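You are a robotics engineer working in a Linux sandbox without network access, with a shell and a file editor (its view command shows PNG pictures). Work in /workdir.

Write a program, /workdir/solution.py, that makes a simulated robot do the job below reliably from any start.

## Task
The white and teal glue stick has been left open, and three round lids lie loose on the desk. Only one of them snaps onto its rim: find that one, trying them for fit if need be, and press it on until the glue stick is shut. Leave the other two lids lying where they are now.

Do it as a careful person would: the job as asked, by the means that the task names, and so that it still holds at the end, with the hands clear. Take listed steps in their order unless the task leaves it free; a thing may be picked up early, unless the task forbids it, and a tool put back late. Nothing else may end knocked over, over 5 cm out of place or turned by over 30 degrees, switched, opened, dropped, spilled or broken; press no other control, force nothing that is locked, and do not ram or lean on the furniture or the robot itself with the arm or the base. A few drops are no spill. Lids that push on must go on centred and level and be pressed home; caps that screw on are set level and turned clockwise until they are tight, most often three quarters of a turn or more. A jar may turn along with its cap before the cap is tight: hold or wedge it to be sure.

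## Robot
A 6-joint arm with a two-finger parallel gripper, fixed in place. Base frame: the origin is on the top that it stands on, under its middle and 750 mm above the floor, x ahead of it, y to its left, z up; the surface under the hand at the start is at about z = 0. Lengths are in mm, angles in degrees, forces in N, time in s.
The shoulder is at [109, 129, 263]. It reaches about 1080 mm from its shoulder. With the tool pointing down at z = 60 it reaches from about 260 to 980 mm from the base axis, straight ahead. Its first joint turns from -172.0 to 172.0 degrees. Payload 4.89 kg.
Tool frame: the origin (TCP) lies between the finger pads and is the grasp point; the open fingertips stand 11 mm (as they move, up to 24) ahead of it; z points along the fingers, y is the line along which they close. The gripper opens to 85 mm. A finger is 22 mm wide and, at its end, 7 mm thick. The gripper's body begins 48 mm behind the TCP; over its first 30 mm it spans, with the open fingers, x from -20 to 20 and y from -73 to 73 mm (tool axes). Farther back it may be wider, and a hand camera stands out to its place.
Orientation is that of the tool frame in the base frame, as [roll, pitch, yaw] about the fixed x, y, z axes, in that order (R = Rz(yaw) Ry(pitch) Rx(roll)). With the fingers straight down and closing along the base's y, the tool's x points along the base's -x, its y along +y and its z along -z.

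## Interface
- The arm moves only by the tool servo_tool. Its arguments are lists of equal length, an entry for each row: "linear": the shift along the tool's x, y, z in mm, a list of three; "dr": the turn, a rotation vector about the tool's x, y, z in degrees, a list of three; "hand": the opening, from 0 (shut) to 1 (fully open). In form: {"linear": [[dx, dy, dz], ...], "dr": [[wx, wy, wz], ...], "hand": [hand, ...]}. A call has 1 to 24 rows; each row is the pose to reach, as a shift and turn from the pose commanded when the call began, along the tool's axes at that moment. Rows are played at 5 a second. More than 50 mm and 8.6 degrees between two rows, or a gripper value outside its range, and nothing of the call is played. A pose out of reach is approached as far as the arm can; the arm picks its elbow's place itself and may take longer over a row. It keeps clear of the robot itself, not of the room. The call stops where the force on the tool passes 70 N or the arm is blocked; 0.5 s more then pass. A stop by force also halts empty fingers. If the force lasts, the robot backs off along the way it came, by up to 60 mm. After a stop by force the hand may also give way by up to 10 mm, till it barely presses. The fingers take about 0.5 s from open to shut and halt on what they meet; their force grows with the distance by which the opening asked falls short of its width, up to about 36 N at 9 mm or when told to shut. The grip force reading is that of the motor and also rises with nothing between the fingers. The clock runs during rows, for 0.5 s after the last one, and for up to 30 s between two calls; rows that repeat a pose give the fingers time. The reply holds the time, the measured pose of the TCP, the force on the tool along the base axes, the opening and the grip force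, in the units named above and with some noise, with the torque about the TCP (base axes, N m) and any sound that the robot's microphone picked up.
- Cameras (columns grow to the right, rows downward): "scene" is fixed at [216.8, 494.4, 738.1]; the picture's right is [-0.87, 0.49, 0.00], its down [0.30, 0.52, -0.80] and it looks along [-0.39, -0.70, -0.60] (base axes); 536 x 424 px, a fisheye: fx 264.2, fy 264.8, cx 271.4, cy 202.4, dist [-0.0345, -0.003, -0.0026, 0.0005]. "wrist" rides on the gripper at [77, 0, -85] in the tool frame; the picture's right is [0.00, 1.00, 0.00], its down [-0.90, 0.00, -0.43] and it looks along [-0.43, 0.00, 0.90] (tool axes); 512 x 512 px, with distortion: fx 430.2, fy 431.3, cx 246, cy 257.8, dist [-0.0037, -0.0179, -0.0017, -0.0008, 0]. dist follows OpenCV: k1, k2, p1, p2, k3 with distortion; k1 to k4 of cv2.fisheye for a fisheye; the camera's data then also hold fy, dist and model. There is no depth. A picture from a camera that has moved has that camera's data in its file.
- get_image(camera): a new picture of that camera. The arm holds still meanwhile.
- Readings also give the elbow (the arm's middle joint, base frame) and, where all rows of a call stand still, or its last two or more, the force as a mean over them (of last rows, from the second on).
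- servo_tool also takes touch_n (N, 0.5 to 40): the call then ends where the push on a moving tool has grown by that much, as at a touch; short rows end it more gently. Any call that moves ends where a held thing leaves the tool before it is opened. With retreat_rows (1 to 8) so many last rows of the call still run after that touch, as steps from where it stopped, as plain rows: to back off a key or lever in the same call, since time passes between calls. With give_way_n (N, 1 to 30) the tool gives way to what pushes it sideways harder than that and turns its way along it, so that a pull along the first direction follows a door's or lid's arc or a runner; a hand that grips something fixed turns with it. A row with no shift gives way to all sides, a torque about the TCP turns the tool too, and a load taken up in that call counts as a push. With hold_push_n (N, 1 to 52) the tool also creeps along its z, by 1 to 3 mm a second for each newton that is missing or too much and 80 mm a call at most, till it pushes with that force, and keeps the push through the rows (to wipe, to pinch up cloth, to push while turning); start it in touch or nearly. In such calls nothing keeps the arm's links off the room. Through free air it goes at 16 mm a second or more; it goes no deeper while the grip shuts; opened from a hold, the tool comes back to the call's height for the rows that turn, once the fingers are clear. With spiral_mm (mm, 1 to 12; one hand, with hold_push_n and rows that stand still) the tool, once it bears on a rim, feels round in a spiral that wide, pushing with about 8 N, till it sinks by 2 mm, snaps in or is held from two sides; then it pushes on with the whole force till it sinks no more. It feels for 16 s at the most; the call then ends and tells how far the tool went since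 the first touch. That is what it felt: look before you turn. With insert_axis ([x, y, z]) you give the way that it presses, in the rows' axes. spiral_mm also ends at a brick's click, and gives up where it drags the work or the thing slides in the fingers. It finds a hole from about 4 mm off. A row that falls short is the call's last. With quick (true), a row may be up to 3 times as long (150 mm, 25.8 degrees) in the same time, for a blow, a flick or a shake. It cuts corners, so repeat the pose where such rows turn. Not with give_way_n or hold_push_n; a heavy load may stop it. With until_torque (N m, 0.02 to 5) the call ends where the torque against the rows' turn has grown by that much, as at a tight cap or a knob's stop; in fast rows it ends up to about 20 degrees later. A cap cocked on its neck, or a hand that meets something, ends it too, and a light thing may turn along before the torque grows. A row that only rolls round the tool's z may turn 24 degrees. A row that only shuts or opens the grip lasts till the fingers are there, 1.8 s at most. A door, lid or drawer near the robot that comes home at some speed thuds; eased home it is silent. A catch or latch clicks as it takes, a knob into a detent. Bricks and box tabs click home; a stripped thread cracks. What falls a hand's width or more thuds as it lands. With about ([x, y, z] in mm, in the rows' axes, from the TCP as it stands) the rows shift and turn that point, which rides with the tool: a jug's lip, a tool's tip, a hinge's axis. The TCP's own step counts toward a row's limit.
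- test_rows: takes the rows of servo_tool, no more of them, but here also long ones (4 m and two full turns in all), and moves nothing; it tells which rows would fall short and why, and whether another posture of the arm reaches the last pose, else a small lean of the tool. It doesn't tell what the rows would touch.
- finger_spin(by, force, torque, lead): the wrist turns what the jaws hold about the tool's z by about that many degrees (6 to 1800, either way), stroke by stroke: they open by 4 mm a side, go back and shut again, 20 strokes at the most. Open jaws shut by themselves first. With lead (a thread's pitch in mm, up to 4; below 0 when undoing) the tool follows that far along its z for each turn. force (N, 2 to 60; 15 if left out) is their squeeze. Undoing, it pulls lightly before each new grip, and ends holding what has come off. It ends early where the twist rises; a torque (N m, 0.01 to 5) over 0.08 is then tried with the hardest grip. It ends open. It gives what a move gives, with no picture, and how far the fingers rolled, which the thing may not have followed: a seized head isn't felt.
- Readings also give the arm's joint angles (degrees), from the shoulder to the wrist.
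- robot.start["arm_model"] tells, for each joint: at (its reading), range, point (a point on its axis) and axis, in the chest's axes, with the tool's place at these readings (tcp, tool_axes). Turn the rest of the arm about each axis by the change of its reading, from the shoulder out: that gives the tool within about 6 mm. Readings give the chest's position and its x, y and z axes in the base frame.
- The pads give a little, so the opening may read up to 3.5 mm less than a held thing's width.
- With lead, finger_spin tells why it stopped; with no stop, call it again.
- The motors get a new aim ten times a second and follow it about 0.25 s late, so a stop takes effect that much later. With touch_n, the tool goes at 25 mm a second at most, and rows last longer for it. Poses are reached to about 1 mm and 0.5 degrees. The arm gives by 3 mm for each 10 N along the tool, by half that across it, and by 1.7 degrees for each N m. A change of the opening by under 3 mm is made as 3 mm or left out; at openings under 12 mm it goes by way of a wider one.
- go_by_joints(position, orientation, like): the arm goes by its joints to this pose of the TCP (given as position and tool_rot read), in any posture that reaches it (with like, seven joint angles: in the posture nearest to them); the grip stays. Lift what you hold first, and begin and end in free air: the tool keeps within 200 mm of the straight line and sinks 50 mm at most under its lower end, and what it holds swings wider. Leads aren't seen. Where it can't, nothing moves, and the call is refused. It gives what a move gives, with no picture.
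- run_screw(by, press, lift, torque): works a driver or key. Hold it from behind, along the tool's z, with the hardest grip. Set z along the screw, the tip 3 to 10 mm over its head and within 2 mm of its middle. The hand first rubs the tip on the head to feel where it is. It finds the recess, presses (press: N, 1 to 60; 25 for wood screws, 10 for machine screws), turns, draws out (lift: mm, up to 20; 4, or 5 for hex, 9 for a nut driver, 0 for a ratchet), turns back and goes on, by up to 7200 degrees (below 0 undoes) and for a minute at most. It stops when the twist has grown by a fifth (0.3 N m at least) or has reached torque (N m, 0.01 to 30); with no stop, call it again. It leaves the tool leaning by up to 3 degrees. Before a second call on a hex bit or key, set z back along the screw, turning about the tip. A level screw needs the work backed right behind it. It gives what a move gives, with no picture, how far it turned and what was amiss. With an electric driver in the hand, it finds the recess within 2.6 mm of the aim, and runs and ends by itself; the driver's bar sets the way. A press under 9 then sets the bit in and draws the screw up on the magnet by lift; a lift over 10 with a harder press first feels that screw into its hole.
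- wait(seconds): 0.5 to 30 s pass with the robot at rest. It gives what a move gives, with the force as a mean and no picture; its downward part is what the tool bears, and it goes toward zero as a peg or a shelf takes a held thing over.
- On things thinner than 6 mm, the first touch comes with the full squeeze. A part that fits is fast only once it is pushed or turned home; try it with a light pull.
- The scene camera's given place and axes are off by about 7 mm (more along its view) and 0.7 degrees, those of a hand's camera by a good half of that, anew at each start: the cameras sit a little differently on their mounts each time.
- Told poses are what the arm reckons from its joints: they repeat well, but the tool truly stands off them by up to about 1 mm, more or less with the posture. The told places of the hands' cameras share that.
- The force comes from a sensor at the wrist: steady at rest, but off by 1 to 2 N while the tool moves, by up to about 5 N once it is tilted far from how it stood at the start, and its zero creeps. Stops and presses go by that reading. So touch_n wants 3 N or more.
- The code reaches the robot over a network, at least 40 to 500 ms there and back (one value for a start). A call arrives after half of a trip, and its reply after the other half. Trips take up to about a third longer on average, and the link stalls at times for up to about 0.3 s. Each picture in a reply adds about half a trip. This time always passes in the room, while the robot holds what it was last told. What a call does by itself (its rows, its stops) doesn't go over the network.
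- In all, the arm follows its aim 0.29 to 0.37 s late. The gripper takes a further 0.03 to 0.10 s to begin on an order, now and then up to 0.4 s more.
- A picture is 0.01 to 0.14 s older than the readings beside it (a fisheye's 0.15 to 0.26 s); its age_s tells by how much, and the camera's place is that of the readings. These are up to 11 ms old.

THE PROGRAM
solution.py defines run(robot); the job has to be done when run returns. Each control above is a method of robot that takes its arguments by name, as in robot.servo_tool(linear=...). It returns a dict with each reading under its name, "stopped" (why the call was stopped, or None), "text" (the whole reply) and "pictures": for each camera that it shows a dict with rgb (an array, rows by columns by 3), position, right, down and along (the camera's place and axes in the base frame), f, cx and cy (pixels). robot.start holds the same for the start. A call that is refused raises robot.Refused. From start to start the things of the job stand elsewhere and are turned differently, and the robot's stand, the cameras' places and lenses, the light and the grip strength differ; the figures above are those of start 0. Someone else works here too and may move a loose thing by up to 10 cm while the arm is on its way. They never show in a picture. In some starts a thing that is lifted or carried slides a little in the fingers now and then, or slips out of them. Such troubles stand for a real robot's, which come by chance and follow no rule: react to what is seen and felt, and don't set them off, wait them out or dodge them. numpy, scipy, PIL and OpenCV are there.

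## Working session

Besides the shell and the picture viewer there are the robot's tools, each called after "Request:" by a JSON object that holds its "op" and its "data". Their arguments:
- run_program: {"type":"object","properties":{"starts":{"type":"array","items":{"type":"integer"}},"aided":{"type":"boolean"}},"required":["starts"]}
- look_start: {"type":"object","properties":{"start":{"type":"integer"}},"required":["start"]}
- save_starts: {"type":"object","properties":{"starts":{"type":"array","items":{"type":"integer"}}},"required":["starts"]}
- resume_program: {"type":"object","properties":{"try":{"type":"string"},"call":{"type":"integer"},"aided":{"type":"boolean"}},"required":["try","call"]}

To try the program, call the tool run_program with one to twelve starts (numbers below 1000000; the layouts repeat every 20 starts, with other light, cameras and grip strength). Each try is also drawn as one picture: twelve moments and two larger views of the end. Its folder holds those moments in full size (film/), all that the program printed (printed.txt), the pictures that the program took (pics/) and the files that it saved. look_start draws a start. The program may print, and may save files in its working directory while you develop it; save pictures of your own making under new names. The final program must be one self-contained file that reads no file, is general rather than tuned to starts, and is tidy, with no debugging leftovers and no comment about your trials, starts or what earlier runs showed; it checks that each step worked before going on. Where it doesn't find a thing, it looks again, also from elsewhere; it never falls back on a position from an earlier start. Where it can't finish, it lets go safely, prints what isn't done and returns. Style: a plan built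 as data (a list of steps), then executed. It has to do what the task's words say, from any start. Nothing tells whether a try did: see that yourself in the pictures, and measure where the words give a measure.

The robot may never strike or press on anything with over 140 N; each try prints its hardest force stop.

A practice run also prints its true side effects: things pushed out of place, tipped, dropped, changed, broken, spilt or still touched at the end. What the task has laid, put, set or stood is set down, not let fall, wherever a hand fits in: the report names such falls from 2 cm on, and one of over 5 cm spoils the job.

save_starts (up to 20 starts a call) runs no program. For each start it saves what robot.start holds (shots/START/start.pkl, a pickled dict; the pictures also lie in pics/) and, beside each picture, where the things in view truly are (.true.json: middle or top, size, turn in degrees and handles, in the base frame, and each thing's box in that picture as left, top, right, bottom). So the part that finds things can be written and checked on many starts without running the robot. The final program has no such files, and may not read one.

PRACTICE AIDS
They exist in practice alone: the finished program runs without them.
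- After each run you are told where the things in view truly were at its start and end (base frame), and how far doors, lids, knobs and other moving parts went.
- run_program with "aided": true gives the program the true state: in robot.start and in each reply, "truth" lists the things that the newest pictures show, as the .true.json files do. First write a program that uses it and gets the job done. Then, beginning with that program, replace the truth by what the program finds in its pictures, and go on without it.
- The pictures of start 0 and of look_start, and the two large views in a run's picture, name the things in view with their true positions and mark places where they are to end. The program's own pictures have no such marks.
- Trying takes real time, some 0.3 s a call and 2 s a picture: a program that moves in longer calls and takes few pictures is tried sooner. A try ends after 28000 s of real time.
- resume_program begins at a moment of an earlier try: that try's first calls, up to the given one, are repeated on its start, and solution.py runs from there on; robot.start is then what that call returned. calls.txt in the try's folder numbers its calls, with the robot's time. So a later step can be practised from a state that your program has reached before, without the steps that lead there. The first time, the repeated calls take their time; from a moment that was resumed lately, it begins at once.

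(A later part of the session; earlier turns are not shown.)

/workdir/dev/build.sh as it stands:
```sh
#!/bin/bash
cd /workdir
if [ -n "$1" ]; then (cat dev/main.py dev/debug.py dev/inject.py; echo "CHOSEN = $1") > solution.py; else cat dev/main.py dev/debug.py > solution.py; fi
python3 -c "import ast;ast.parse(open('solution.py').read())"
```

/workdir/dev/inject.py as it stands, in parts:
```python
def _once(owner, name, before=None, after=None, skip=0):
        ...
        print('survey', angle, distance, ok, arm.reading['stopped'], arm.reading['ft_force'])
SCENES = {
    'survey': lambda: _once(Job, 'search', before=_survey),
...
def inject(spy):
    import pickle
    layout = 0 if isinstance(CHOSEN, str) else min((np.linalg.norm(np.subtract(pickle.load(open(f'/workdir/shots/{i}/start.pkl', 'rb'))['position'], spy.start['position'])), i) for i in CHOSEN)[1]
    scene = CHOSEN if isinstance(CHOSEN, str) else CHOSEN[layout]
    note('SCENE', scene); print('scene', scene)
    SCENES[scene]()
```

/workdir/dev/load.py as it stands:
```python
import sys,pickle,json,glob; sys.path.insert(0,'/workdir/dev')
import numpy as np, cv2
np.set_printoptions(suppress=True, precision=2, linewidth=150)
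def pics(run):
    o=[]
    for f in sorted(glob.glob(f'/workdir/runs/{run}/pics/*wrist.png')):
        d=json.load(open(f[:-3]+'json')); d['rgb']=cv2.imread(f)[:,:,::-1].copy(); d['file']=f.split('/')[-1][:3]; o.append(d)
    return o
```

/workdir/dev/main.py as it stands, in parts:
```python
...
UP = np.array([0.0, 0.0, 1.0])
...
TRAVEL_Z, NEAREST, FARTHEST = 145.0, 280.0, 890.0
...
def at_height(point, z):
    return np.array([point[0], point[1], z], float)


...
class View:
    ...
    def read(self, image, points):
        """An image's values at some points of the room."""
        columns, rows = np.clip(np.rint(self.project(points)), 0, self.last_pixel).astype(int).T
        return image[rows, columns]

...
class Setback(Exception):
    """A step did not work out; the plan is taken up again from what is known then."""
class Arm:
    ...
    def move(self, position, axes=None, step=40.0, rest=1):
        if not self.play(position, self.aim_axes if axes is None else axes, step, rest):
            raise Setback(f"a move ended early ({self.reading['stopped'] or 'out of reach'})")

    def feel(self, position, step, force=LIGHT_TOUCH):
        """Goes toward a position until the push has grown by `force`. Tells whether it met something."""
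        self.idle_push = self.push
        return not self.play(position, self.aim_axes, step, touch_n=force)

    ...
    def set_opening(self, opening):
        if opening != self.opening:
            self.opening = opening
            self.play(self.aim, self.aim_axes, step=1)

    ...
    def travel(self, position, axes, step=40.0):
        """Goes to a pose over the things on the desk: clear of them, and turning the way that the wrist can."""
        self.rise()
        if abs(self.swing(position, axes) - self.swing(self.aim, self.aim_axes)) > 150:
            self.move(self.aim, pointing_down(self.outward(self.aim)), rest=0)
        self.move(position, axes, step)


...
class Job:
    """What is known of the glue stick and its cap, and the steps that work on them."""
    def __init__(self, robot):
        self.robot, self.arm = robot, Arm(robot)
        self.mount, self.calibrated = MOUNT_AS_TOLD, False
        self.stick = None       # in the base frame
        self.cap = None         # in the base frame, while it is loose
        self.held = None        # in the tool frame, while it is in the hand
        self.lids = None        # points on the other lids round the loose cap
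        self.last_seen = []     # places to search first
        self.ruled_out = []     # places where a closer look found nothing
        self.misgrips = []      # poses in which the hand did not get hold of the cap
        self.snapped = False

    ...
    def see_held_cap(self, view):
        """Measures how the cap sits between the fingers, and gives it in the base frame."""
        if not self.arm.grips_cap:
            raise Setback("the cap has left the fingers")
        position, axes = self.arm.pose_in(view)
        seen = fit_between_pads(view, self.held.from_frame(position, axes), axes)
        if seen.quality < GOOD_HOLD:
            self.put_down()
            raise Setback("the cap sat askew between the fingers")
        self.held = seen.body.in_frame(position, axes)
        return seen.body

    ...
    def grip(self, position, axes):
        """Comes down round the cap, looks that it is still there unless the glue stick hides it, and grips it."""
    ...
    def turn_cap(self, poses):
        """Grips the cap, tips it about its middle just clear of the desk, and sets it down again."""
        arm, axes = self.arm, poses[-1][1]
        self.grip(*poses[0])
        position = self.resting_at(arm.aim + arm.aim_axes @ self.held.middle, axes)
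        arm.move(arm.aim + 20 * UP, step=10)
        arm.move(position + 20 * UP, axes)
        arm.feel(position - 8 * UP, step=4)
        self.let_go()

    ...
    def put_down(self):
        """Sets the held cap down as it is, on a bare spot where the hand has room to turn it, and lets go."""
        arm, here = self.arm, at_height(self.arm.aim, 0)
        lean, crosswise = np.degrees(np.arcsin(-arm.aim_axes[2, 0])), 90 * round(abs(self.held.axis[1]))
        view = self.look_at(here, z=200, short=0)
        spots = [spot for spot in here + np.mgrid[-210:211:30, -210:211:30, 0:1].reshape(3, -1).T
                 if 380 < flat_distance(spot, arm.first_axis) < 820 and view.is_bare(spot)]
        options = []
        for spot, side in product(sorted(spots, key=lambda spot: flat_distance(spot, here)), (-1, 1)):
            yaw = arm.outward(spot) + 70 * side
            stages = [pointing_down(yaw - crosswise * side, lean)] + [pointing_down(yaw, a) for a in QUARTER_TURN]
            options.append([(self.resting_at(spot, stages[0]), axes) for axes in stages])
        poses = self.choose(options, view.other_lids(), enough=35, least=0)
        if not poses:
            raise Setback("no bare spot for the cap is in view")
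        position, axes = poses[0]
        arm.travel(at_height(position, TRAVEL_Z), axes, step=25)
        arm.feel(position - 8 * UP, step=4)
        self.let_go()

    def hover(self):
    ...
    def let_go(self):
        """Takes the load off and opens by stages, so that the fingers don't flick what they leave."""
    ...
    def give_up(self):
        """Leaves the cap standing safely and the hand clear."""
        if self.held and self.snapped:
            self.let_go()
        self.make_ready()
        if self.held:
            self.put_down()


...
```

View /tmp/m.png

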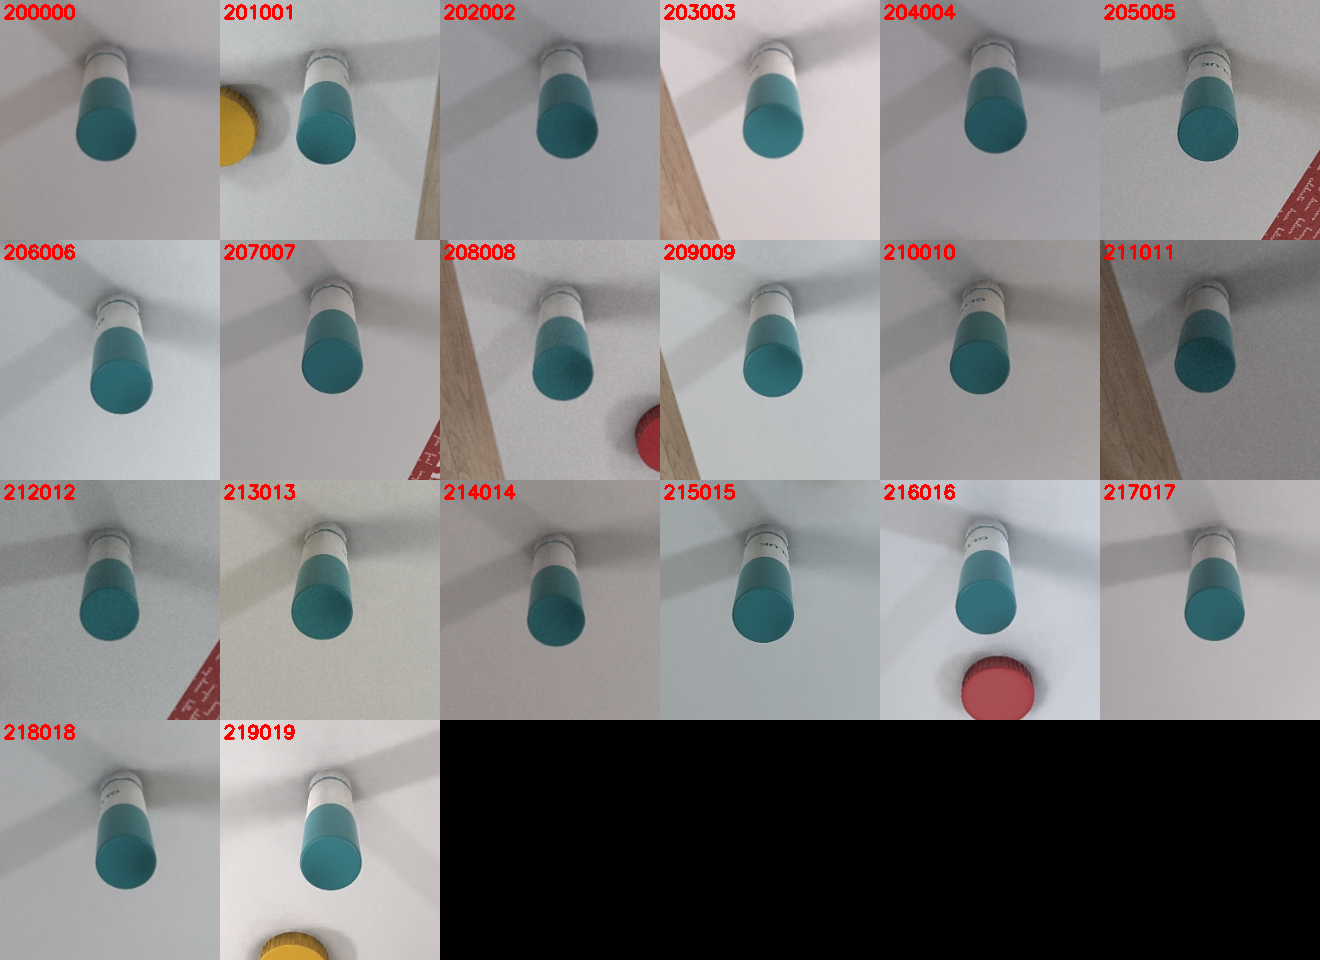

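View /workdir/runs/032_start214014/film.png

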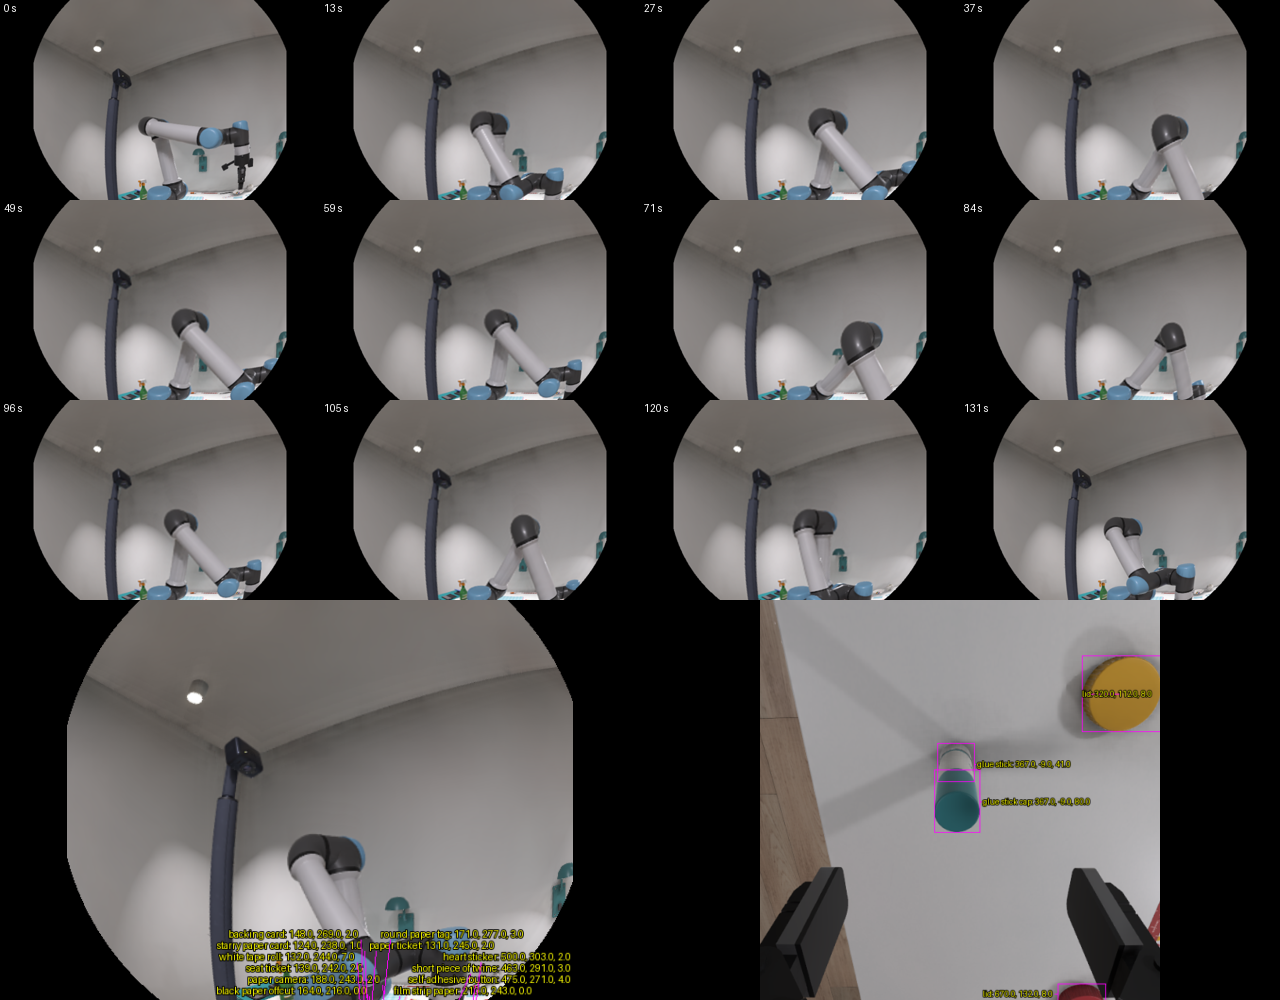

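```bash
cd /workdir && ls runs/032_start214014/pics | head -60; cat dev/m.py; cat dev/t10.py | head -50
```

```text
000_scene.json
000_scene.png
000_wrist.json
000_wrist.png
002_wrist.json
002_wrist.png
004_wrist.json
004_wrist.png
007_wrist.json
007_wrist.png
009_wrist.json
009_wrist.png
012_wrist.json
012_wrist.png
014_wrist.json
014_wrist.png
017_wrist.json
017_wrist.png
019_wrist.json
019_wrist.png
022_wrist.json
022_wrist.png
028_wrist.json
028_wrist.png
031_wrist.json
031_wrist.png
034_wrist.json
034_wrist.png
041_wrist.json
041_wrist.png
044_wrist.json
044_wrist.png
046_wrist.json
046_wrist.png
055_wrist.json
055_wrist.png
069_wrist.json
069_wrist.png
071_wrist.json
071_wrist.png
078_wrist.json
078_wrist.png
081_wrist.json
081_wrist.png
084_wrist.json
084_wrist.png
086_wrist.json
086_wrist.png
098_wrist.json
098_wrist.png
import sys; sys.path.insert(0,'/workdir/dev')
from load import *
run=sys.argv[1]; sel=sys.argv[2].split(',') if len(sys.argv)>2 else None
P=[p for p in pics(run) if sel is None or p['file'] in sel]
ims=[p['rgb'].copy() for p in P]
for im,p in zip(ims,P): cv2.putText(im,p['file'],(5,25),0,0.9,(255,0,0),2)
n=3 if len(ims)<=6 else 4
while len(ims)%n: ims.append(ims[0]*0)
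M=np.vstack([np.hstack(ims[i:i+n]) for i in range(0,len(ims),n)])
if M.shape[1]>1600: M=cv2.resize(M,None,fx=1600/M.shape[1],fy=1600/M.shape[1],interpolation=cv2.INTER_AREA)
cv2.imwrite('/tmp/m.png',M[:,:,::-1]); print([p['file'] for p in P])
# regression: stick and cap sightings on recorded pictures taken before the cap was gripped
import sys; sys.path.insert(0,'/workdir/dev')
from load import *
import importlib, os, re
from multiprocessing import Pool
M=importlib.import_module(sys.argv[1])
class R: pass
R.start=pickle.load(open('/workdir/shots/0/start.pkl','rb'))
def nums(s): return np.array([float(x) for x in re.findall(r'-?\d+\.?\d*(?:e-?\d+)?',s)])
def one(run):
    L=open(f'/workdir/runs/{run}/log.txt').read()
    try: s=nums(re.search(r"\('ick', \[[^]]*\]",L).group(0)); c=nums(re.search(r"\('cap', \[[^]]*\]",L).group(0))
    except AttributeError: return []
    out=[]
    for p in pics(run)[1:8]:
        v=M.View(p,M.MOUNT_AS_TOLD)
        for name,shape,at,z in (('stick',M.OPEN_STICK,s,66),('cap',M.CAP,c,18)):
            px=v.project(M.at_height(at,z))[0]
            if not v.inside(px,30) or px[1]>340 and abs(px[0]-256)>120: continue
            dist=np.linalg.norm(M.at_height(at,z)-v.eye)
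            others=[]
            gs=[v.lay_over(M.Body(shape,M.ORIGIN,M.UP),b) for b in v.blobs()]
            gs=[g for g in gs if M.flat_distance(g.foot,at)<30]
            fs=[M.fit([v],g,M.NEAR_DESK) for g in gs]
            q=max([f.quality for f in fs],default=-1)
            out.append((name,round(q,2),run,p['file'],round(dist)))
    return out
if __name__=='__main__':
    runs=[r for r in sorted(os.listdir('/workdir/runs')) if r[:3] in('010','011','016','017','018','019','020') or r[:3]>'020']
    with Pool(8) as P: O=sum(P.map(one,runs),[])
    for name in('stick','cap'):
        X=sorted([o for o in O if o[0]==name],key=lambda o:o[1])
        print(name,len(X),np.percentile([x[1] for x in X],[0,2,10,50,90]))
        print('   ',[x[1:] for x in X[:12]])
```

```bash
cd /workdir && python3 dev/m.py 032_start214014 022,028,031,034,041,084; cat dev/load.py; cat dev/t8.py
```

```text
['022', '028', '031', '034', '041', '084']
import sys,pickle,json,glob; sys.path.insert(0,'/workdir/dev')
import numpy as np, cv2
np.set_printoptions(suppress=True, precision=2, linewidth=150)
def pics(run):
    o=[]
    for f in sorted(glob.glob(f'/workdir/runs/{run}/pics/*wrist.png')):
        d=json.load(open(f[:-3]+'json')); d['rgb']=cv2.imread(f)[:,:,::-1].copy(); d['file']=f.split('/')[-1][:3]; o.append(d)
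    return o
import sys; sys.path.insert(0,'/workdir/dev')
from load import *
from main import *
import os,re,time
class R: pass
st=pickle.load(open('/workdir/shots/0/start.pkl','rb')); R.start=st
def nums(s): return np.array([float(x) for x in re.findall(r'-?\d+\.?\d*(?:e-?\d+)?',s)])
# far views: true and false sightings
T=[];F=[];TS=[];FS=[]
for run in sorted(os.listdir('/workdir/runs')):
    if run[:3] not in('010','011','016'): continue
    L=open(f'/workdir/runs/{run}/log.txt').read()
    s=nums(re.search(r"\('ick', \[[^]]*\]",L).group(0)); c=nums(re.search(r"\('cap', \[[^]]*\]",L).group(0))
    for p in pics(run)[:3]:
        v=View(p,MOUNT_AS_TOLD); j=Job(R)
        t0=time.time()
        for x in j.sightings(v,[Body(OPEN_STICK,ORIGIN,UP)],None,NEAR_DESK,[]):
            (TS if flat_distance(x.body.foot,s)<30 else FS).append((round(x.quality,2),run,p['file'],x.body.foot))
        for known in (None,Body(BARREL,at_height(s,0),UP)):
            j.stick=known
            if known:
                j.see_stick(v)
            f=j.see_cap(v)
            t=[x for x in f if flat_distance(x.body.middle,c)<35]; o=[x for x in f if flat_distance(x.body.middle,c)>=35]
            if t and known: T.append((round(t[0].quality,2),round(t[0].body.tilt)))
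            if o: F.append((round(o[0].quality,2),run,p['file'],o[0].body.middle,round(o[0].body.tilt),known is not None, round(flat_distance(o[0].body.middle,s)), t and round(t[0].quality,2)))
print('time',time.time()-t0)
print('true cap',len(T),np.percentile([t[0] for t in T],[0,10,50,90]),'lying best',sum(t[1]>30 for t in T))
print('false cap',len(F)); [print(' ',*f) for f in sorted(F,key=lambda f:-f[0])[:14]]
print('true stick',len(TS),np.percentile([t[0] for t in TS],[0,10,50,90])); print('false stick',len(FS)); [print(' ',*f) for f in sorted(FS,key=lambda f:-f[0])[:8]]
```

View /tmp/m.png

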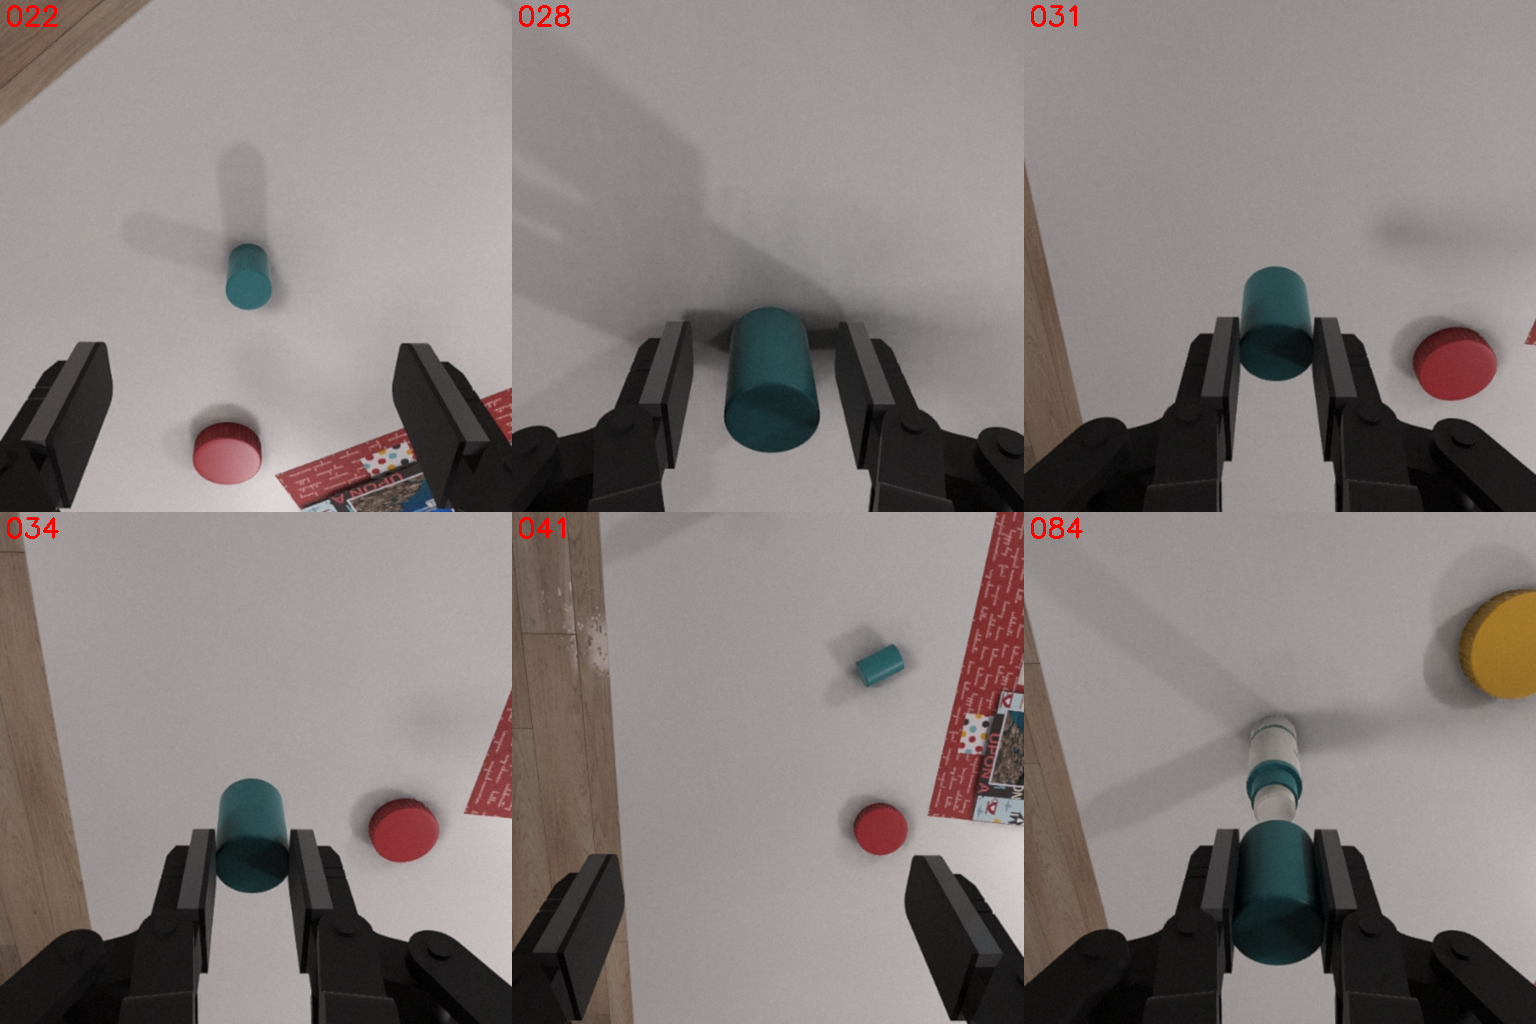

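```bash
cd /workdir && python3 - <<'E'
s=open('dev/main.py').read()
def rep(a,b):
    global s
    assert s.count(a)==1,(a,s.count(a)); s=s.replace(a,b)
rep("""        self.lids = None        # points""","""        self.taken_at = None    # the pose in which the hand last gripped the cap
        self.lids = None        # points""")
rep("""            self.put_down()
            raise Setback("the cap sat askew between the fingers")""","""            self.set_down(*self.taken_at)
            raise Setback("the cap had slid in the fingers, and was set back on the desk")""")
rep("""        self.misgrips = []
        cap = self.cap.in_frame""","""        self.misgrips, self.taken_at = [], (position, axes)
        cap = self.cap.in_frame""")
rep("""        position, axes = poses[0]
        arm.travel(at_height(position, TRAVEL_Z), axes, step=25)
        arm.feel(position - 8 * UP, step=4)
        self.let_go()
""","""        self.set_down(*poses[0])

    def set_down(self, position, axes):
        \"\"\"Carries the held cap over a pose, lowers it by feel, and lets go.\"\"\"
        self.arm.travel(at_height(position, TRAVEL_Z), axes, step=25)
        self.arm.feel(position - 8 * UP, step=4)
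        self.let_go()
""")
rep("""        self.grip(*poses[0])
        self.put_down()

    def put_down(self):""","""        self.grip(*poses[0])
        self.put_on_bare_spot()

    def put_on_bare_spot(self):""")
rep("""        if self.held:
            self.put_down()
""","""        if self.held:
            self.set_down(*self.taken_at)
""")
assert 'put_down' not in s
open('dev/main.py','w').write(s)

s=open('dev/inject.py').read()
s=s.replace("SCENES = {","""def _regrip(up):
    def f(job):
        arm = job.arm
        arm.set_opening(36.); arm.move(arm.aim + up * UP, step=5); arm.set_opening(0.)
    return f
def _doubt(job):
    global GOOD_HOLD
    GOOD_HOLD = 2.0
    f = Job.set_down
    def g(job, *a):
        global GOOD_HOLD
        GOOD_HOLD = 0.3
        return f(job, *a)
    Job.set_down = g
def _stuck(job):
    raise Setback('forced')
SCENES = {
    'slid25': lambda: _once(Job, 'grip', after=_regrip(25)),
    'slid20': lambda: _once(Job, 'grip', after=_regrip(20)),
    'slid15': lambda: _once(Job, 'grip', after=_regrip(15)),
    'slid9': lambda: _once(Job, 'grip', after=_regrip(9)),
    'doubt': lambda: _once(Job, 'hover', before=_doubt),
    'giveup': lambda: setattr(Job, 'slip_on', _stuck),""",1)
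open('dev/inject.py','w').write(s)
E
diff dev/main_v5.py dev/main.py; grep -n put_down dev/debug.py dev/inject.py; dev/build.sh "{14:'slid25', 4:'slid25', 6:'slid20', 8:'slid15', 11:'slid9', 3:'doubt', 9:'giveup'}"
```

```text
594a595
>         self.taken_at = None    # the pose in which the hand last gripped the cap
650,651c651,652
<             self.put_down()
<             raise Setback("the cap sat askew between the fingers")
---
>             self.set_down(*self.taken_at)
>             raise Setback("the cap had slid in the fingers, and was set back on the desk")
715c716
<         self.misgrips = []
---
>         self.misgrips, self.taken_at = [], (position, axes)
743c744
<         self.put_down()
---
>         self.put_on_bare_spot()
745c746
<     def put_down(self):
---
>     def put_on_bare_spot(self):
760,762c761,766
<         position, axes = poses[0]
<         arm.travel(at_height(position, TRAVEL_Z), axes, step=25)
<         arm.feel(position - 8 * UP, step=4)
---
>         self.set_down(*poses[0])
> 
>     def set_down(self, position, axes):
>         """Carries the held cap over a pose, lowers it by feel, and lets go."""
>         self.arm.travel(at_height(position, TRAVEL_Z), axes, step=25)
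>         self.arm.feel(position - 8 * UP, step=4)
949c953
<             self.put_down()
---
>             self.set_down(*self.taken_at)
```

Request:
{"op": "run_program", "data": {"starts": [14,4,6,8,11,3,9], "aided": true}}

```text
start 14: the program ran to its end; ended at 120 s after 66 calls; force stops 0; side effects: none; picture: runs/033_start14/film.png
truly, at the start (base frame, mm): lid middle [670.0, 132.0, 8.0], turned 0.0 degrees; glue stick cap middle [570.0, 10.0, 18.0], turned 0.0 degrees; self-adhesive button middle [475.0, 271.0, 4.0], turned 20.0 degrees; long piece of twine middle [580.0, 328.0, 5.0]; ticket booth sticker middle [631.0, 333.0, 6.0], turned 0.0 degrees; heart sticker middle [500.0, 303.0, 2.0], turned 0.0 degrees; scrapbook page middle [520.0, 346.0, 2.0], turned -5.0 degrees; short piece of twine middle [463.0, 291.0, 3.0]; self-adhesive button middle [835.0, 320.0, 3.0], turned 0.0 degrees
truly, at the end (base frame, mm): glue stick middle [367.0, -9.0, 41.0], turned 176.0 degrees; glue stick cap middle [367.0, -9.0, 80.0], turned -2.0 degrees; lid middle [320.0, 112.0, 8.0], turned 0.0 degrees; self-adhesive button middle [475.0, 271.0, 4.0], turned 20.0 degrees; short piece of twine middle [463.0, 291.0, 3.0]; lid middle [670.0, 132.0, 8.0], turned 0.0 degrees; heart sticker middle [500.0, 303.0, 2.0], turned 0.0 degrees; long piece of twine middle [580.0, 328.0, 5.0]; scrapbook page middle [520.0, 346.0, 2.0], turned -5.0 degrees
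scene slid25
Could not take the cap: the cap had slid in the fingers, and was set back on the desk.
The glue stick is shut.

start 4: the program ran to its end; ended at 144 s after 84 calls; force stops 0; side effects: none; picture: runs/033_start4/film.png
truly, at the start (base frame, mm): 
truly, at the end (base frame, mm): glue stick middle [545.0, 51.0, 41.0], turned -166.0 degrees; glue stick cap middle [545.0, 51.0, 80.0], turned 53.0 degrees; lid middle [721.0, 30.0, 8.0], turned 0.0 degrees; self-adhesive button middle [475.0, 271.0, 4.0], turned 20.0 degrees; short piece of twine middle [463.0, 291.0, 3.0]; heart sticker middle [500.0, 303.0, 2.0], turned 0.0 degrees; long piece of twine middle [580.0, 328.0, 5.0]; scrapbook page middle [520.0, 346.0, 2.0], turned -5.0 degrees; ticket booth sticker middle [631.0, 333.0, 6.0], turned 0.0 degrees; film strip paper middle [210.0, 243.0, 0.0], its own corners [[202.0, 216.0, 0.0], [234.0, 227.0, 0.0], [219.0, 270.0, 0.0], [186.0, 260.0, 0.0]], 100% lying open; self-adhesive button middle [835.0, 320.0, 3.0], turned 0.0 degrees; brown tape roll middle [264.0, 337.0, 3.0], turned 0.0 degrees; paper camera middle [188.0, 243.0, 2.0], its own corners [[166.0, 225.0, 2.0], [192.0, 214.0, 2.0], [210.0, 261.0, 2.0], [185.0, 272.0, 3.0]], 100% lying open; black paper offcut middle [164.0, 216.0, 0.0], its own corners [[157.0, 175.0, 0.0], [199.0, 208.0, 0.0], [175.0, 254.0, 0.0], [123.0, 226.0, 0.0]], 100% lying open
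scene slid25
Could not take the cap: the cap had slid in the fingers, and was set back on the desk.
The glue stick is shut.

start 6: the program ran to its end; ended at 98 s after 59 calls; force stops 0; side effects: none; picture: runs/033_start6/film.png
truly, at the start (base frame, mm): glue stick middle [586.0, 63.0, 41.0], turned 2.0 degrees; self-adhesive button middle [475.0, 271.0, 4.0], turned 20.0 degrees; short piece of twine middle [463.0, 291.0, 3.0]; heart sticker middle [500.0, 303.0, 2.0], turned 0.0 degrees; brown tape roll middle [264.0, 337.0, 3.0], turned 0.0 degrees; film strip paper middle [210.0, 243.0, 0.0], its own corners [[202.0, 216.0, 0.0], [234.0, 227.0, 0.0], [219.0, 270.0, 0.0], [186.0, 260.0, 0.0]], 100% lying open; paper camera middle [188.0, 243.0, 2.0], its own corners [[166.0, 225.0, 2.0], [192.0, 214.0, 2.0], [210.0, 261.0, 2.0], [185.0, 272.0, 3.0]], 100% lying open; paper film frame middle [194.0, 282.0, 3.0], its own corners [[188.0, 267.0, 2.0], [206.0, 271.0, 2.0], [199.0, 296.0, 3.0], [181.0, 292.0, 3.0]], 100% lying open; paper clock face middle [184.0, 245.0, 1.0], its own corners [[170.0, 231.0, 1.0], [199.0, 231.0, 1.0], [198.0, 260.0, 2.0], [169.0, 260.0, 2.0]], 100% lying open; round paper tag middle [171.0, 277.0, 3.0], its own corners [[152.0, 257.0, 2.0], [192.0, 257.0, 3.0], [190.0, 297.0, 4.0], [149.0, 297.0, 3.0]], 100% lying open; scrapbook page middle [520.0, 346.0, 2.0], turned -5.0 degrees; long piece of twine middle [580.0, 328.0, 5.0]; black paper offcut middle [164.0, 216.0, 0.0], its own corners [[157.0, 175.0, 0.0], [199.0, 208.0, 0.0], [175.0, 254.0, 0.0], [123.0, 226.0, 0.0]], 100% lying open; lid middle [514.0, 10.0, 8.0], turned 0.0 degrees; small paper flag middle [157.0, 224.0, 2.0], its own corners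 [[159.0, 220.0, 2.0], [161.0, 220.0, 2.0], [164.0, 228.0, 2.0], [143.0, 227.0, 2.0]], 100% lying open; paper label middle [142.0, 219.0, 2.0], its own corners [[128.0, 219.0, 2.0], [155.0, 214.0, 2.0], [157.0, 219.0, 2.0], [129.0, 224.0, 2.0]], 100% lying open
truly, at the end (base frame, mm): glue stick middle [587.0, 63.0, 41.0], turned 2.0 degrees; glue stick cap middle [587.0, 63.0, 80.0], turned -23.0 degrees; lid middle [514.0, 10.0, 8.0], turned 0.0 degrees; self-adhesive button middle [475.0, 271.0, 4.0], turned 20.0 degrees; heart sticker middle [500.0, 303.0, 2.0], turned 0.0 degrees; ticket booth sticker middle [631.0, 333.0, 6.0], turned 0.0 degrees; scrapbook page middle [520.0, 346.0, 2.0], turned -5.0 degrees; lid middle [864.0, 30.0, 8.0], turned 0.0 degrees; star sticker middle [450.0, 453.0, 3.0], turned 0.0 degrees; film strip paper middle [210.0, 243.0, 0.0], its own corners [[202.0, 216.0, 0.0], [234.0, 227.0, 0.0], [219.0, 270.0, 0.0], [186.0, 260.0, 0.0]], 100% lying open
scene slid20
Could not take the cap: the cap had slid in the fingers, and was set back on the desk.
The glue stick is shut.

start 8: the program ran to its end; ended at 71 s after 40 calls; force stops 0; side effects: none; picture: runs/033_start8/film.png
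truly, at the start (base frame, mm): glue stick middle [567.0, -70.0, 41.0], turned 43.0 degrees; glue stick cap middle [570.0, 10.0, 18.0], turned 0.0 degrees; lid middle [670.0, -6.0, 8.0], turned 0.0 degrees; lid middle [320.0, -26.0, 8.0], turned 0.0 degrees; self-adhesive button middle [475.0, 271.0, 4.0], turned 20.0 degrees
truly, at the end (base frame, mm): glue stick middle [567.0, -70.0, 41.0], turned 43.0 degrees; glue stick cap middle [567.0, -70.0, 80.0], turned 31.0 degrees; lid middle [670.0, -6.0, 8.0], turned 0.0 degrees; lid middle [320.0, -26.0, 8.0], turned 0.0 degrees; self-adhesive button middle [475.0, 271.0, 4.0], turned 20.0 degrees; short piece of twine middle [463.0, 291.0, 3.0]; heart sticker middle [500.0, 303.0, 2.0], turned 0.0 degrees; long piece of twine middle [580.0, 328.0, 5.0]; scrapbook page middle [520.0, 346.0, 2.0], turned -5.0 degrees; ticket booth sticker middle [631.0, 333.0, 6.0], turned 0.0 degrees
scene slid15
The glue stick is shut.

start 11: the program ran to its end; ended at 65 s after 43 calls; force stops 0; side effects: none; picture: runs/033_start11/film.png
truly, at the start (base frame, mm): glue stick middle [393.0, -79.0, 41.0], turned 9.0 degrees; self-adhesive button middle [475.0, 271.0, 4.0], turned 20.0 degrees; short piece of twine middle [463.0, 291.0, 3.0]; heart sticker middle [500.0, 303.0, 2.0], turned 0.0 degrees; long piece of twine middle [580.0, 328.0, 5.0]; scrapbook page middle [520.0, 346.0, 2.0], turned -5.0 degrees; ticket booth sticker middle [631.0, 333.0, 6.0], turned 0.0 degrees; glue stick cap middle [570.0, 10.0, 18.0], turned 0.0 degrees; lid middle [670.0, 85.0, 8.0], turned 0.0 degrees; lid middle [320.0, 65.0, 8.0], turned 0.0 degrees; star sticker middle [450.0, 453.0, 3.0],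 turned 0.0 degrees; brown tape roll middle [264.0, 337.0, 3.0], turned 0.0 degrees; film strip paper middle [210.0, 243.0, 0.0], its own corners [[202.0, 216.0, 0.0], [234.0, 227.0, 0.0], [219.0, 270.0, 0.0], [186.0, 260.0, 0.0]], 100% lying open
truly, at the end (base frame, mm): glue stick middle [393.0, -79.0, 41.0], turned 9.0 degrees; glue stick cap middle [393.0, -79.0, 80.0], turned -14.0 degrees; lid middle [320.0, 65.0, 8.0], turned 0.0 degrees; lid middle [670.0, 85.0, 8.0], turned 0.0 degrees; self-adhesive button middle [475.0, 271.0, 4.0], turned 20.0 degrees; film strip paper middle [210.0, 243.0, 0.0], its own corners [[202.0, 216.0, 0.0], [234.0, 227.0, 0.0], [219.0, 270.0, 0.0], [186.0, 260.0, 0.0]], 100% lying open; black paper offcut middle [164.0, 216.0, 0.0], its own corners [[157.0, 175.0, 0.0], [199.0, 208.0, 0.0], [175.0, 254.0, 0.0], [123.0, 226.0, 0.0]], 100% lying open; short piece of twine middle [463.0, 291.0, 3.0]; paper camera middle [188.0, 243.0, 2.0], its own corners [[166.0, 225.0, 2.0], [192.0, 214.0, 2.0], [210.0, 261.0, 2.0], [185.0, 272.0, 3.0]], 100% lying open; heart sticker middle [500.0, 303.0, 2.0], turned 0.0 degrees; seat ticket middle [139.0, 242.0, 2.0], its own corners [[117.0, 230.0, 2.0], [164.0, 235.0, 2.0], [161.0, 252.0, 2.0], [114.0, 251.0, 2.0]], 100% lying open; white tape roll middle [132.0, 244.0, 7.0], turned 0.0 degrees; starry paper card middle [124.0, 238.0, 1.0], its own corners [[89.0, 217.0, 1.0], [164.0, 212.0, 1.0], [159.0, 260.0, 2.0], [84.0, 262.0, 2.0]], 100% lying open; paper ticket middle [131.0, 245.0, 2.0], its own corners [[123.0, 226.0, 2.0], [153.0, 245.0, 2.0], [140.0, 264.0, 3.0], [110.0, 244.0, 2.0]], 100% lying open; round paper tag middle [171.0, 277.0, 3.0], its own corners [[152.0, 257.0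, 2.0], [192.0, 257.0, 3.0], [190.0, 297.0, 4.0], [149.0, 297.0, 3.0]], 100% lying open
scene slid9
The glue stick is shut.

start 3: the program ran to its end; ended at 99 s after 61 calls; force stops 0; side effects: none; picture: runs/033_start3/film.png
truly, at the start (base frame, mm): glue stick middle [334.0, -62.0, 41.0], turned -20.0 degrees; lid middle [519.0, 30.0, 8.0], turned 0.0 degrees; glue stick cap middle [570.0, 10.0, 18.0], turned 0.0 degrees; self-adhesive button middle [475.0, 271.0, 4.0], turned 20.0 degrees; lid middle [169.0, 10.0, 8.0], turned 0.0 degrees
truly, at the end (base frame, mm): glue stick middle [333.0, -61.0, 41.0], turned -20.0 degrees; glue stick cap middle [333.0, -61.0, 80.0], turned -13.0 degrees; lid middle [169.0, 10.0, 8.0], turned 0.0 degrees; lid middle [519.0, 30.0, 8.0], turned 0.0 degrees; film strip paper middle [210.0, 243.0, 0.0], its own corners [[202.0, 216.0, 0.0], [234.0, 227.0, 0.0], [219.0, 270.0, 0.0], [186.0, 260.0, 0.0]], 100% lying open; paper camera middle [188.0, 243.0, 2.0], its own corners [[166.0, 225.0, 2.0], [192.0, 214.0, 2.0], [210.0, 261.0, 2.0], [185.0, 272.0, 3.0]], 100% lying open; white tape roll middle [132.0, 244.0, 7.0], turned 0.0 degrees; round paper tag middle [171.0, 277.0, 3.0], its own corners [[152.0, 257.0, 2.0], [192.0, 257.0, 3.0], [190.0, 297.0, 4.0], [149.0, 297.0, 3.0]], 100% lying open; backing card middle [148.0, 269.0, 2.0], its own corners [[77.0, 222.0, 1.0], [204.0, 208.0, 1.0], [220.0, 314.0, 3.0], [89.0, 331.0, 4.0]], 100% lying open; brown tape roll middle [264.0, 337.0, 3.0], turned 0.0 degrees
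scene doubt
Could not slip the cap over the neck: the cap had slid in the fingers, and was set back on the desk.
The glue stick is shut.

start 9: the program ran to its end; ended at 56 s after 31 calls; force stops 0; side effects: none; picture: runs/033_start9/film.png
truly, at the start (base frame, mm): glue stick middle [355.0, -53.0, 41.0], turned 45.0 degrees; lid middle [270.0, -52.0, 8.0], turned 0.0 degrees; glue stick cap middle [520.0, 10.0, 18.0], turned 0.0 degrees
truly, at the end (base frame, mm): glue stick middle [355.0, -53.0, 41.0], turned 45.0 degrees; glue stick cap middle [520.0, 8.0, 18.0], turned 1.0 degrees; lid middle [620.0, -32.0, 8.0], turned 0.0 degrees; lid middle [270.0, -52.0, 8.0], turned 0.0 degrees; scrapbook page middle [470.0, 346.0, 2.0], turned -5.0 degrees
scene giveup
Could not slip the cap over the neck: forced.
Could not slip the cap over the neck: forced.
Could not slip the cap over the neck: forced.
Could not slip the cap over the neck: forced.
Could not slip the cap over the neck: forced.
Could not slip the cap over the neck: forced.
Could not slip the cap over the neck: forced.
Could not slip the cap over the neck: forced.
Could not slip the cap over the neck: forced.
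Could not slip the cap over the neck: forced.
Could not slip the cap over the neck: forced.
Could not slip the cap over the neck: forced.
Not done: the glue stick is still open.
```

```bash
cd /workdir && for s in 14 4 6; do echo "--- $s"; grep -v -E "picture $|sightings|  fit " runs/033_start$s/log.txt | cut -c1-170 | sed -n '/INJECT/,$p' | head -34; done; echo --- 8; grep -E "fit_between|held_cap|offset|press" runs/033_start8/log.txt | cut -c1-150
```

```text
--- 14
INJECT after grip
[29] picture [('cap', [571.0, 11.0, 111.0], 0)]
  fit_between_pads q0.20
[31] t=59.8 heard=None pos=[569.3, 11.0, 52.4] F=[0.1, 0.1, 1.5] w=24.8 stopped=stopped in row 24: the force on the tool changed by as much as was asked; the commanded po
setback: Setback('the cap had slid in the fingers, and was set back on the desk')
== free the hand
== measure the cap
[39] picture [('cap', [570.0, 11.0, 18.0], 0)]
  shade_of_foot 1.00
== take the cap
  choose 0 of 23 poses 1 room 61.5 at [570.27  11.43  26.95] z-axis [ 0.  0. -1.]
  between fingers 0.87
  gripped 24.4 24.9
[49] picture [('cap', [571.0, 11.0, 136.0], 0)]
  fit_between_pads q0.59
  see_held_cap [-1.02  0.8  26.95] [ 0.01 -0.   -1.  ]
== slip the cap over the neck
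[51] picture [('ick', [367.0, -9.0, 41.0], 0), ('cap', [366.0, -9.0, 125.0], 0)]
  fit_between_pads q0.50
  see_held_cap [-0.9   0.72 26.67] [ 0.01 -0.   -1.  ]
  offset_from_neck [ 0.18 -0.16] z=107.5
[53] picture [('ick', [367.0, -9.0, 41.0], 0), ('cap', [366.0, -9.0, 95.0], 0)]
  offset_from_neck [0.49 0.02] z=77.3
  offset_from_neck [0.55 0.01] z=77.3
[57] picture [('ick', [367.0, -9.0, 41.0], 0), ('cap', [367.0, -9.0, 95.0], 0)]
  offset_from_neck [-0.34 -0.45] z=77.1
== press the cap home
[59] t=110.1 heard=snap pos=[367.3, -9.3, 88.6] F=[0.7, -0.3, 1.4] w=24.4 stopped=stopped in row 14: the force on the tool changed by as much as was asked; the commanded 
  press True snapped=True pos=[367.3  -9.3  88.6] push=1.4
== let go of the cap
== see the cap on the rim
[66] picture [('ick', [367.0, -9.0, 41.0], 0), ('cap', [367.0, -9.0, 80.0], 0)]
--- 4
INJECT after grip
[25] picture [('ick', [544.0, 51.0, 41.0], 0), ('cap', [569.0, 9.0, 111.0], 0)]
  fit_between_pads q0.23
[27] t=54.3 heard=None pos=[568.5, 8.9, 52.1] F=[0.1, 0.3, 0.5] w=24.8 stopped=stopped in row 24: the force on the tool changed by as much as was asked; the commanded pos
setback: Setback('the cap had slid in the fingers, and was set back on the desk')
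== free the hand
== measure the cap
[36] picture [('ick', [544.0, 51.0, 41.0], 0), ('cap', [569.0, 9.0, 18.0], 0)]
  shade_of_foot 0.93
== take the cap
  choose 7 of 23 poses 1 room 13.2 at [567.76   7.18  27.51] z-axis [ 0.  0. -1.]
  between fingers 0.89
  gripped 24.8 39.3
[46] picture [('ick', [544.0, 51.0, 41.0], 0), ('cap', [567.0, 8.0, 135.0], 0)]
  fit_between_pads q0.70
  see_held_cap [ 1.14 -1.2  27.49] [-0.01 -0.   -1.  ]
== slip the cap over the neck
[48] picture [('ick', [544.0, 51.0, 41.0], 0), ('cap', [544.0, 50.0, 126.0], 0)]
  fit_between_pads q0.63
  see_held_cap [ 1.06 -1.24 27.32] [-0.01 -0.   -1.  ]
  offset_from_neck [-0.79  0.34] z=107.9
[50] picture [('ick', [544.0, 51.0, 41.0], 0), ('cap', [543.0, 51.0, 95.0], 0)]
  offset_from_neck [ 0.19 -0.42] z=76.7
  offset_from_neck [ 0.18 -0.42] z=76.8
[54] picture [('ick', [544.0, 51.0, 41.0], 0), ('cap', [543.0, 50.0, 95.0], 0)]
  offset_from_neck [0.16 0.6 ] z=76.8
[55] t=102.4 heard=None pos=[544.1, 50.9, 100.4] F=[-0.2, 0.1, -0.5] w=24.8 stopped=stopped in row 6: the force on the tool changed by as much as was asked; the commanded
[58] picture [('ick', [544.0, 51.0, 41.0], 0), ('cap', [544.0, 50.0, 127.0], 1)]
  fit_between_pads q0.65
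  see_held_cap [ 1.06 -1.25 27.33] [-0.01 -0.   -1.  ]
  offset_from_neck [-0.65  0.52] z=108.8
[60] picture [('ick', [544.0, 51.0, 41.0], 0), ('cap', [544.0, 51.0, 94.0], 1)]
  offset_from_neck [-0.43 -0.06] z=76.3
  offset_from_neck [-0.42 -0.06] z=76.3
--- 6
INJECT after grip
[25] picture [('ick', [586.0, 63.0, 41.0], 0), ('cap', [570.0, 10.0, 116.0], 0)]
  fit_between_pads q0.20
[28] t=48.4 heard=None pos=[570.9, 10.7, 47.4] F=[0.2, -0.1, 0.8] w=24.8 stopped=stopped in row 3: the force on the tool changed by as much as was asked; the commanded po
setback: Setback('the cap had slid in the fingers, and was set back on the desk')
== free the hand
== measure the cap
[35] picture [('ick', [586.0, 63.0, 41.0], 0), ('cap', [570.0, 10.0, 18.0], 0)]
  shade_of_foot 0.98
== take the cap
  choose 6 of 23 poses 1 room 8.7 at [570.35  10.85  26.66] z-axis [ 0.  0. -1.]
  between fingers 0.86
  gripped 24.5 43.2
[45] picture [('ick', [586.0, 63.0, 41.0], 0), ('cap', [569.0, 11.0, 135.0], 0)]
  fit_between_pads q0.63
  see_held_cap [-0.63  0.64 27.04] [-0.  0. -1.]
== slip the cap over the neck
[47] picture [('ick', [586.0, 63.0, 41.0], 0), ('cap', [586.0, 62.0, 126.0], 0)]
  fit_between_pads q0.63
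  see_held_cap [-0.62  0.63 27.01] [-0. -0. -1.]
  offset_from_neck [-0.59  0.74] z=108.1
[49] picture [('ick', [586.0, 63.0, 41.0], 0), ('cap', [585.0, 63.0, 94.0], 0)]
  offset_from_neck [ 0.17 -0.06] z=76.1
== press the cap home
[51] t=88.0 heard=snap pos=[587.1, 63.1, 89.1] F=[-0.5, -0.3, 2.1] w=24.5 stopped=stopped in row 15: the force on the tool changed by as much as was asked; the commanded 
  press True snapped=True pos=[587.1  63.1  89.1] push=2.1
== let go of the cap
== see the cap on the rim
[59] picture [('ick', [587.0, 63.0, 41.0], 0), ('cap', [587.0, 63.0, 80.0], 0)]
--- 8
  fit_between_pads q0.38
  see_held_cap [ 3.45 -0.58 34.74] [ 0.03  0.   -1.  ]
  fit_between_pads q0.69
  see_held_cap [-0.02 -1.07 42.51] [-0.  0. -1.]
  offset_from_neck [-2.39  1.89] z=99.8
  fit_between_pads q0.67
  see_held_cap [ 0.01 -1.06 42.42] [-0.  0. -1.]
  offset_from_neck [-0.1  -0.48] z=108.2
  offset_from_neck [-0.11  0.31] z=76.4
== press the cap home
  press True snapped=True pos=[568.1 -70.7 104.2] push=0.7
```

```bash
cd /workdir && cp dev/main.py solution.py && cp dev/main.py dev/main_v6.py && python3 - <<'E'
import ast,re
s=open('solution.py').read(); t=ast.parse(s)
names=[n.name for n in ast.walk(t) if isinstance(n,(ast.FunctionDef,ast.ClassDef))]
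names+=[x.id for n in t.body if isinstance(n,ast.Assign) for tg in n.targets for x in ast.walk(tg) if isinstance(x,ast.Name)]
names+=[a.asname or a.name for n in t.body if isinstance(n,(ast.Import,ast.ImportFrom)) for a in n.names]
print('unused:',[n for n in names if len(re.findall(r'\b'+n+r'\b',s))<2])
print('longest line',max(map(len,s.splitlines())),'lines',len(s.splitlines()))
print(re.findall(r'(?i)\bopen\(|pickle|truth|debug|trial|start \d',s))
print([330000+2321*k for k in range(20)],[(330000+2321*k)%20 for k in range(20)])
E
```

```text
unused: ['run']
longest line 119 lines 994
[]
[330000, 332321, 334642, 336963, 339284, 341605, 343926, 346247, 348568, 350889, 353210, 355531, 357852, 360173, 362494, 364815, 367136, 369457, 371778, 374099] [0, 1, 2, 3, 4, 5, 6, 7, 8, 9, 10, 11, 12, 13, 14, 15, 16, 17, 18, 19]
```

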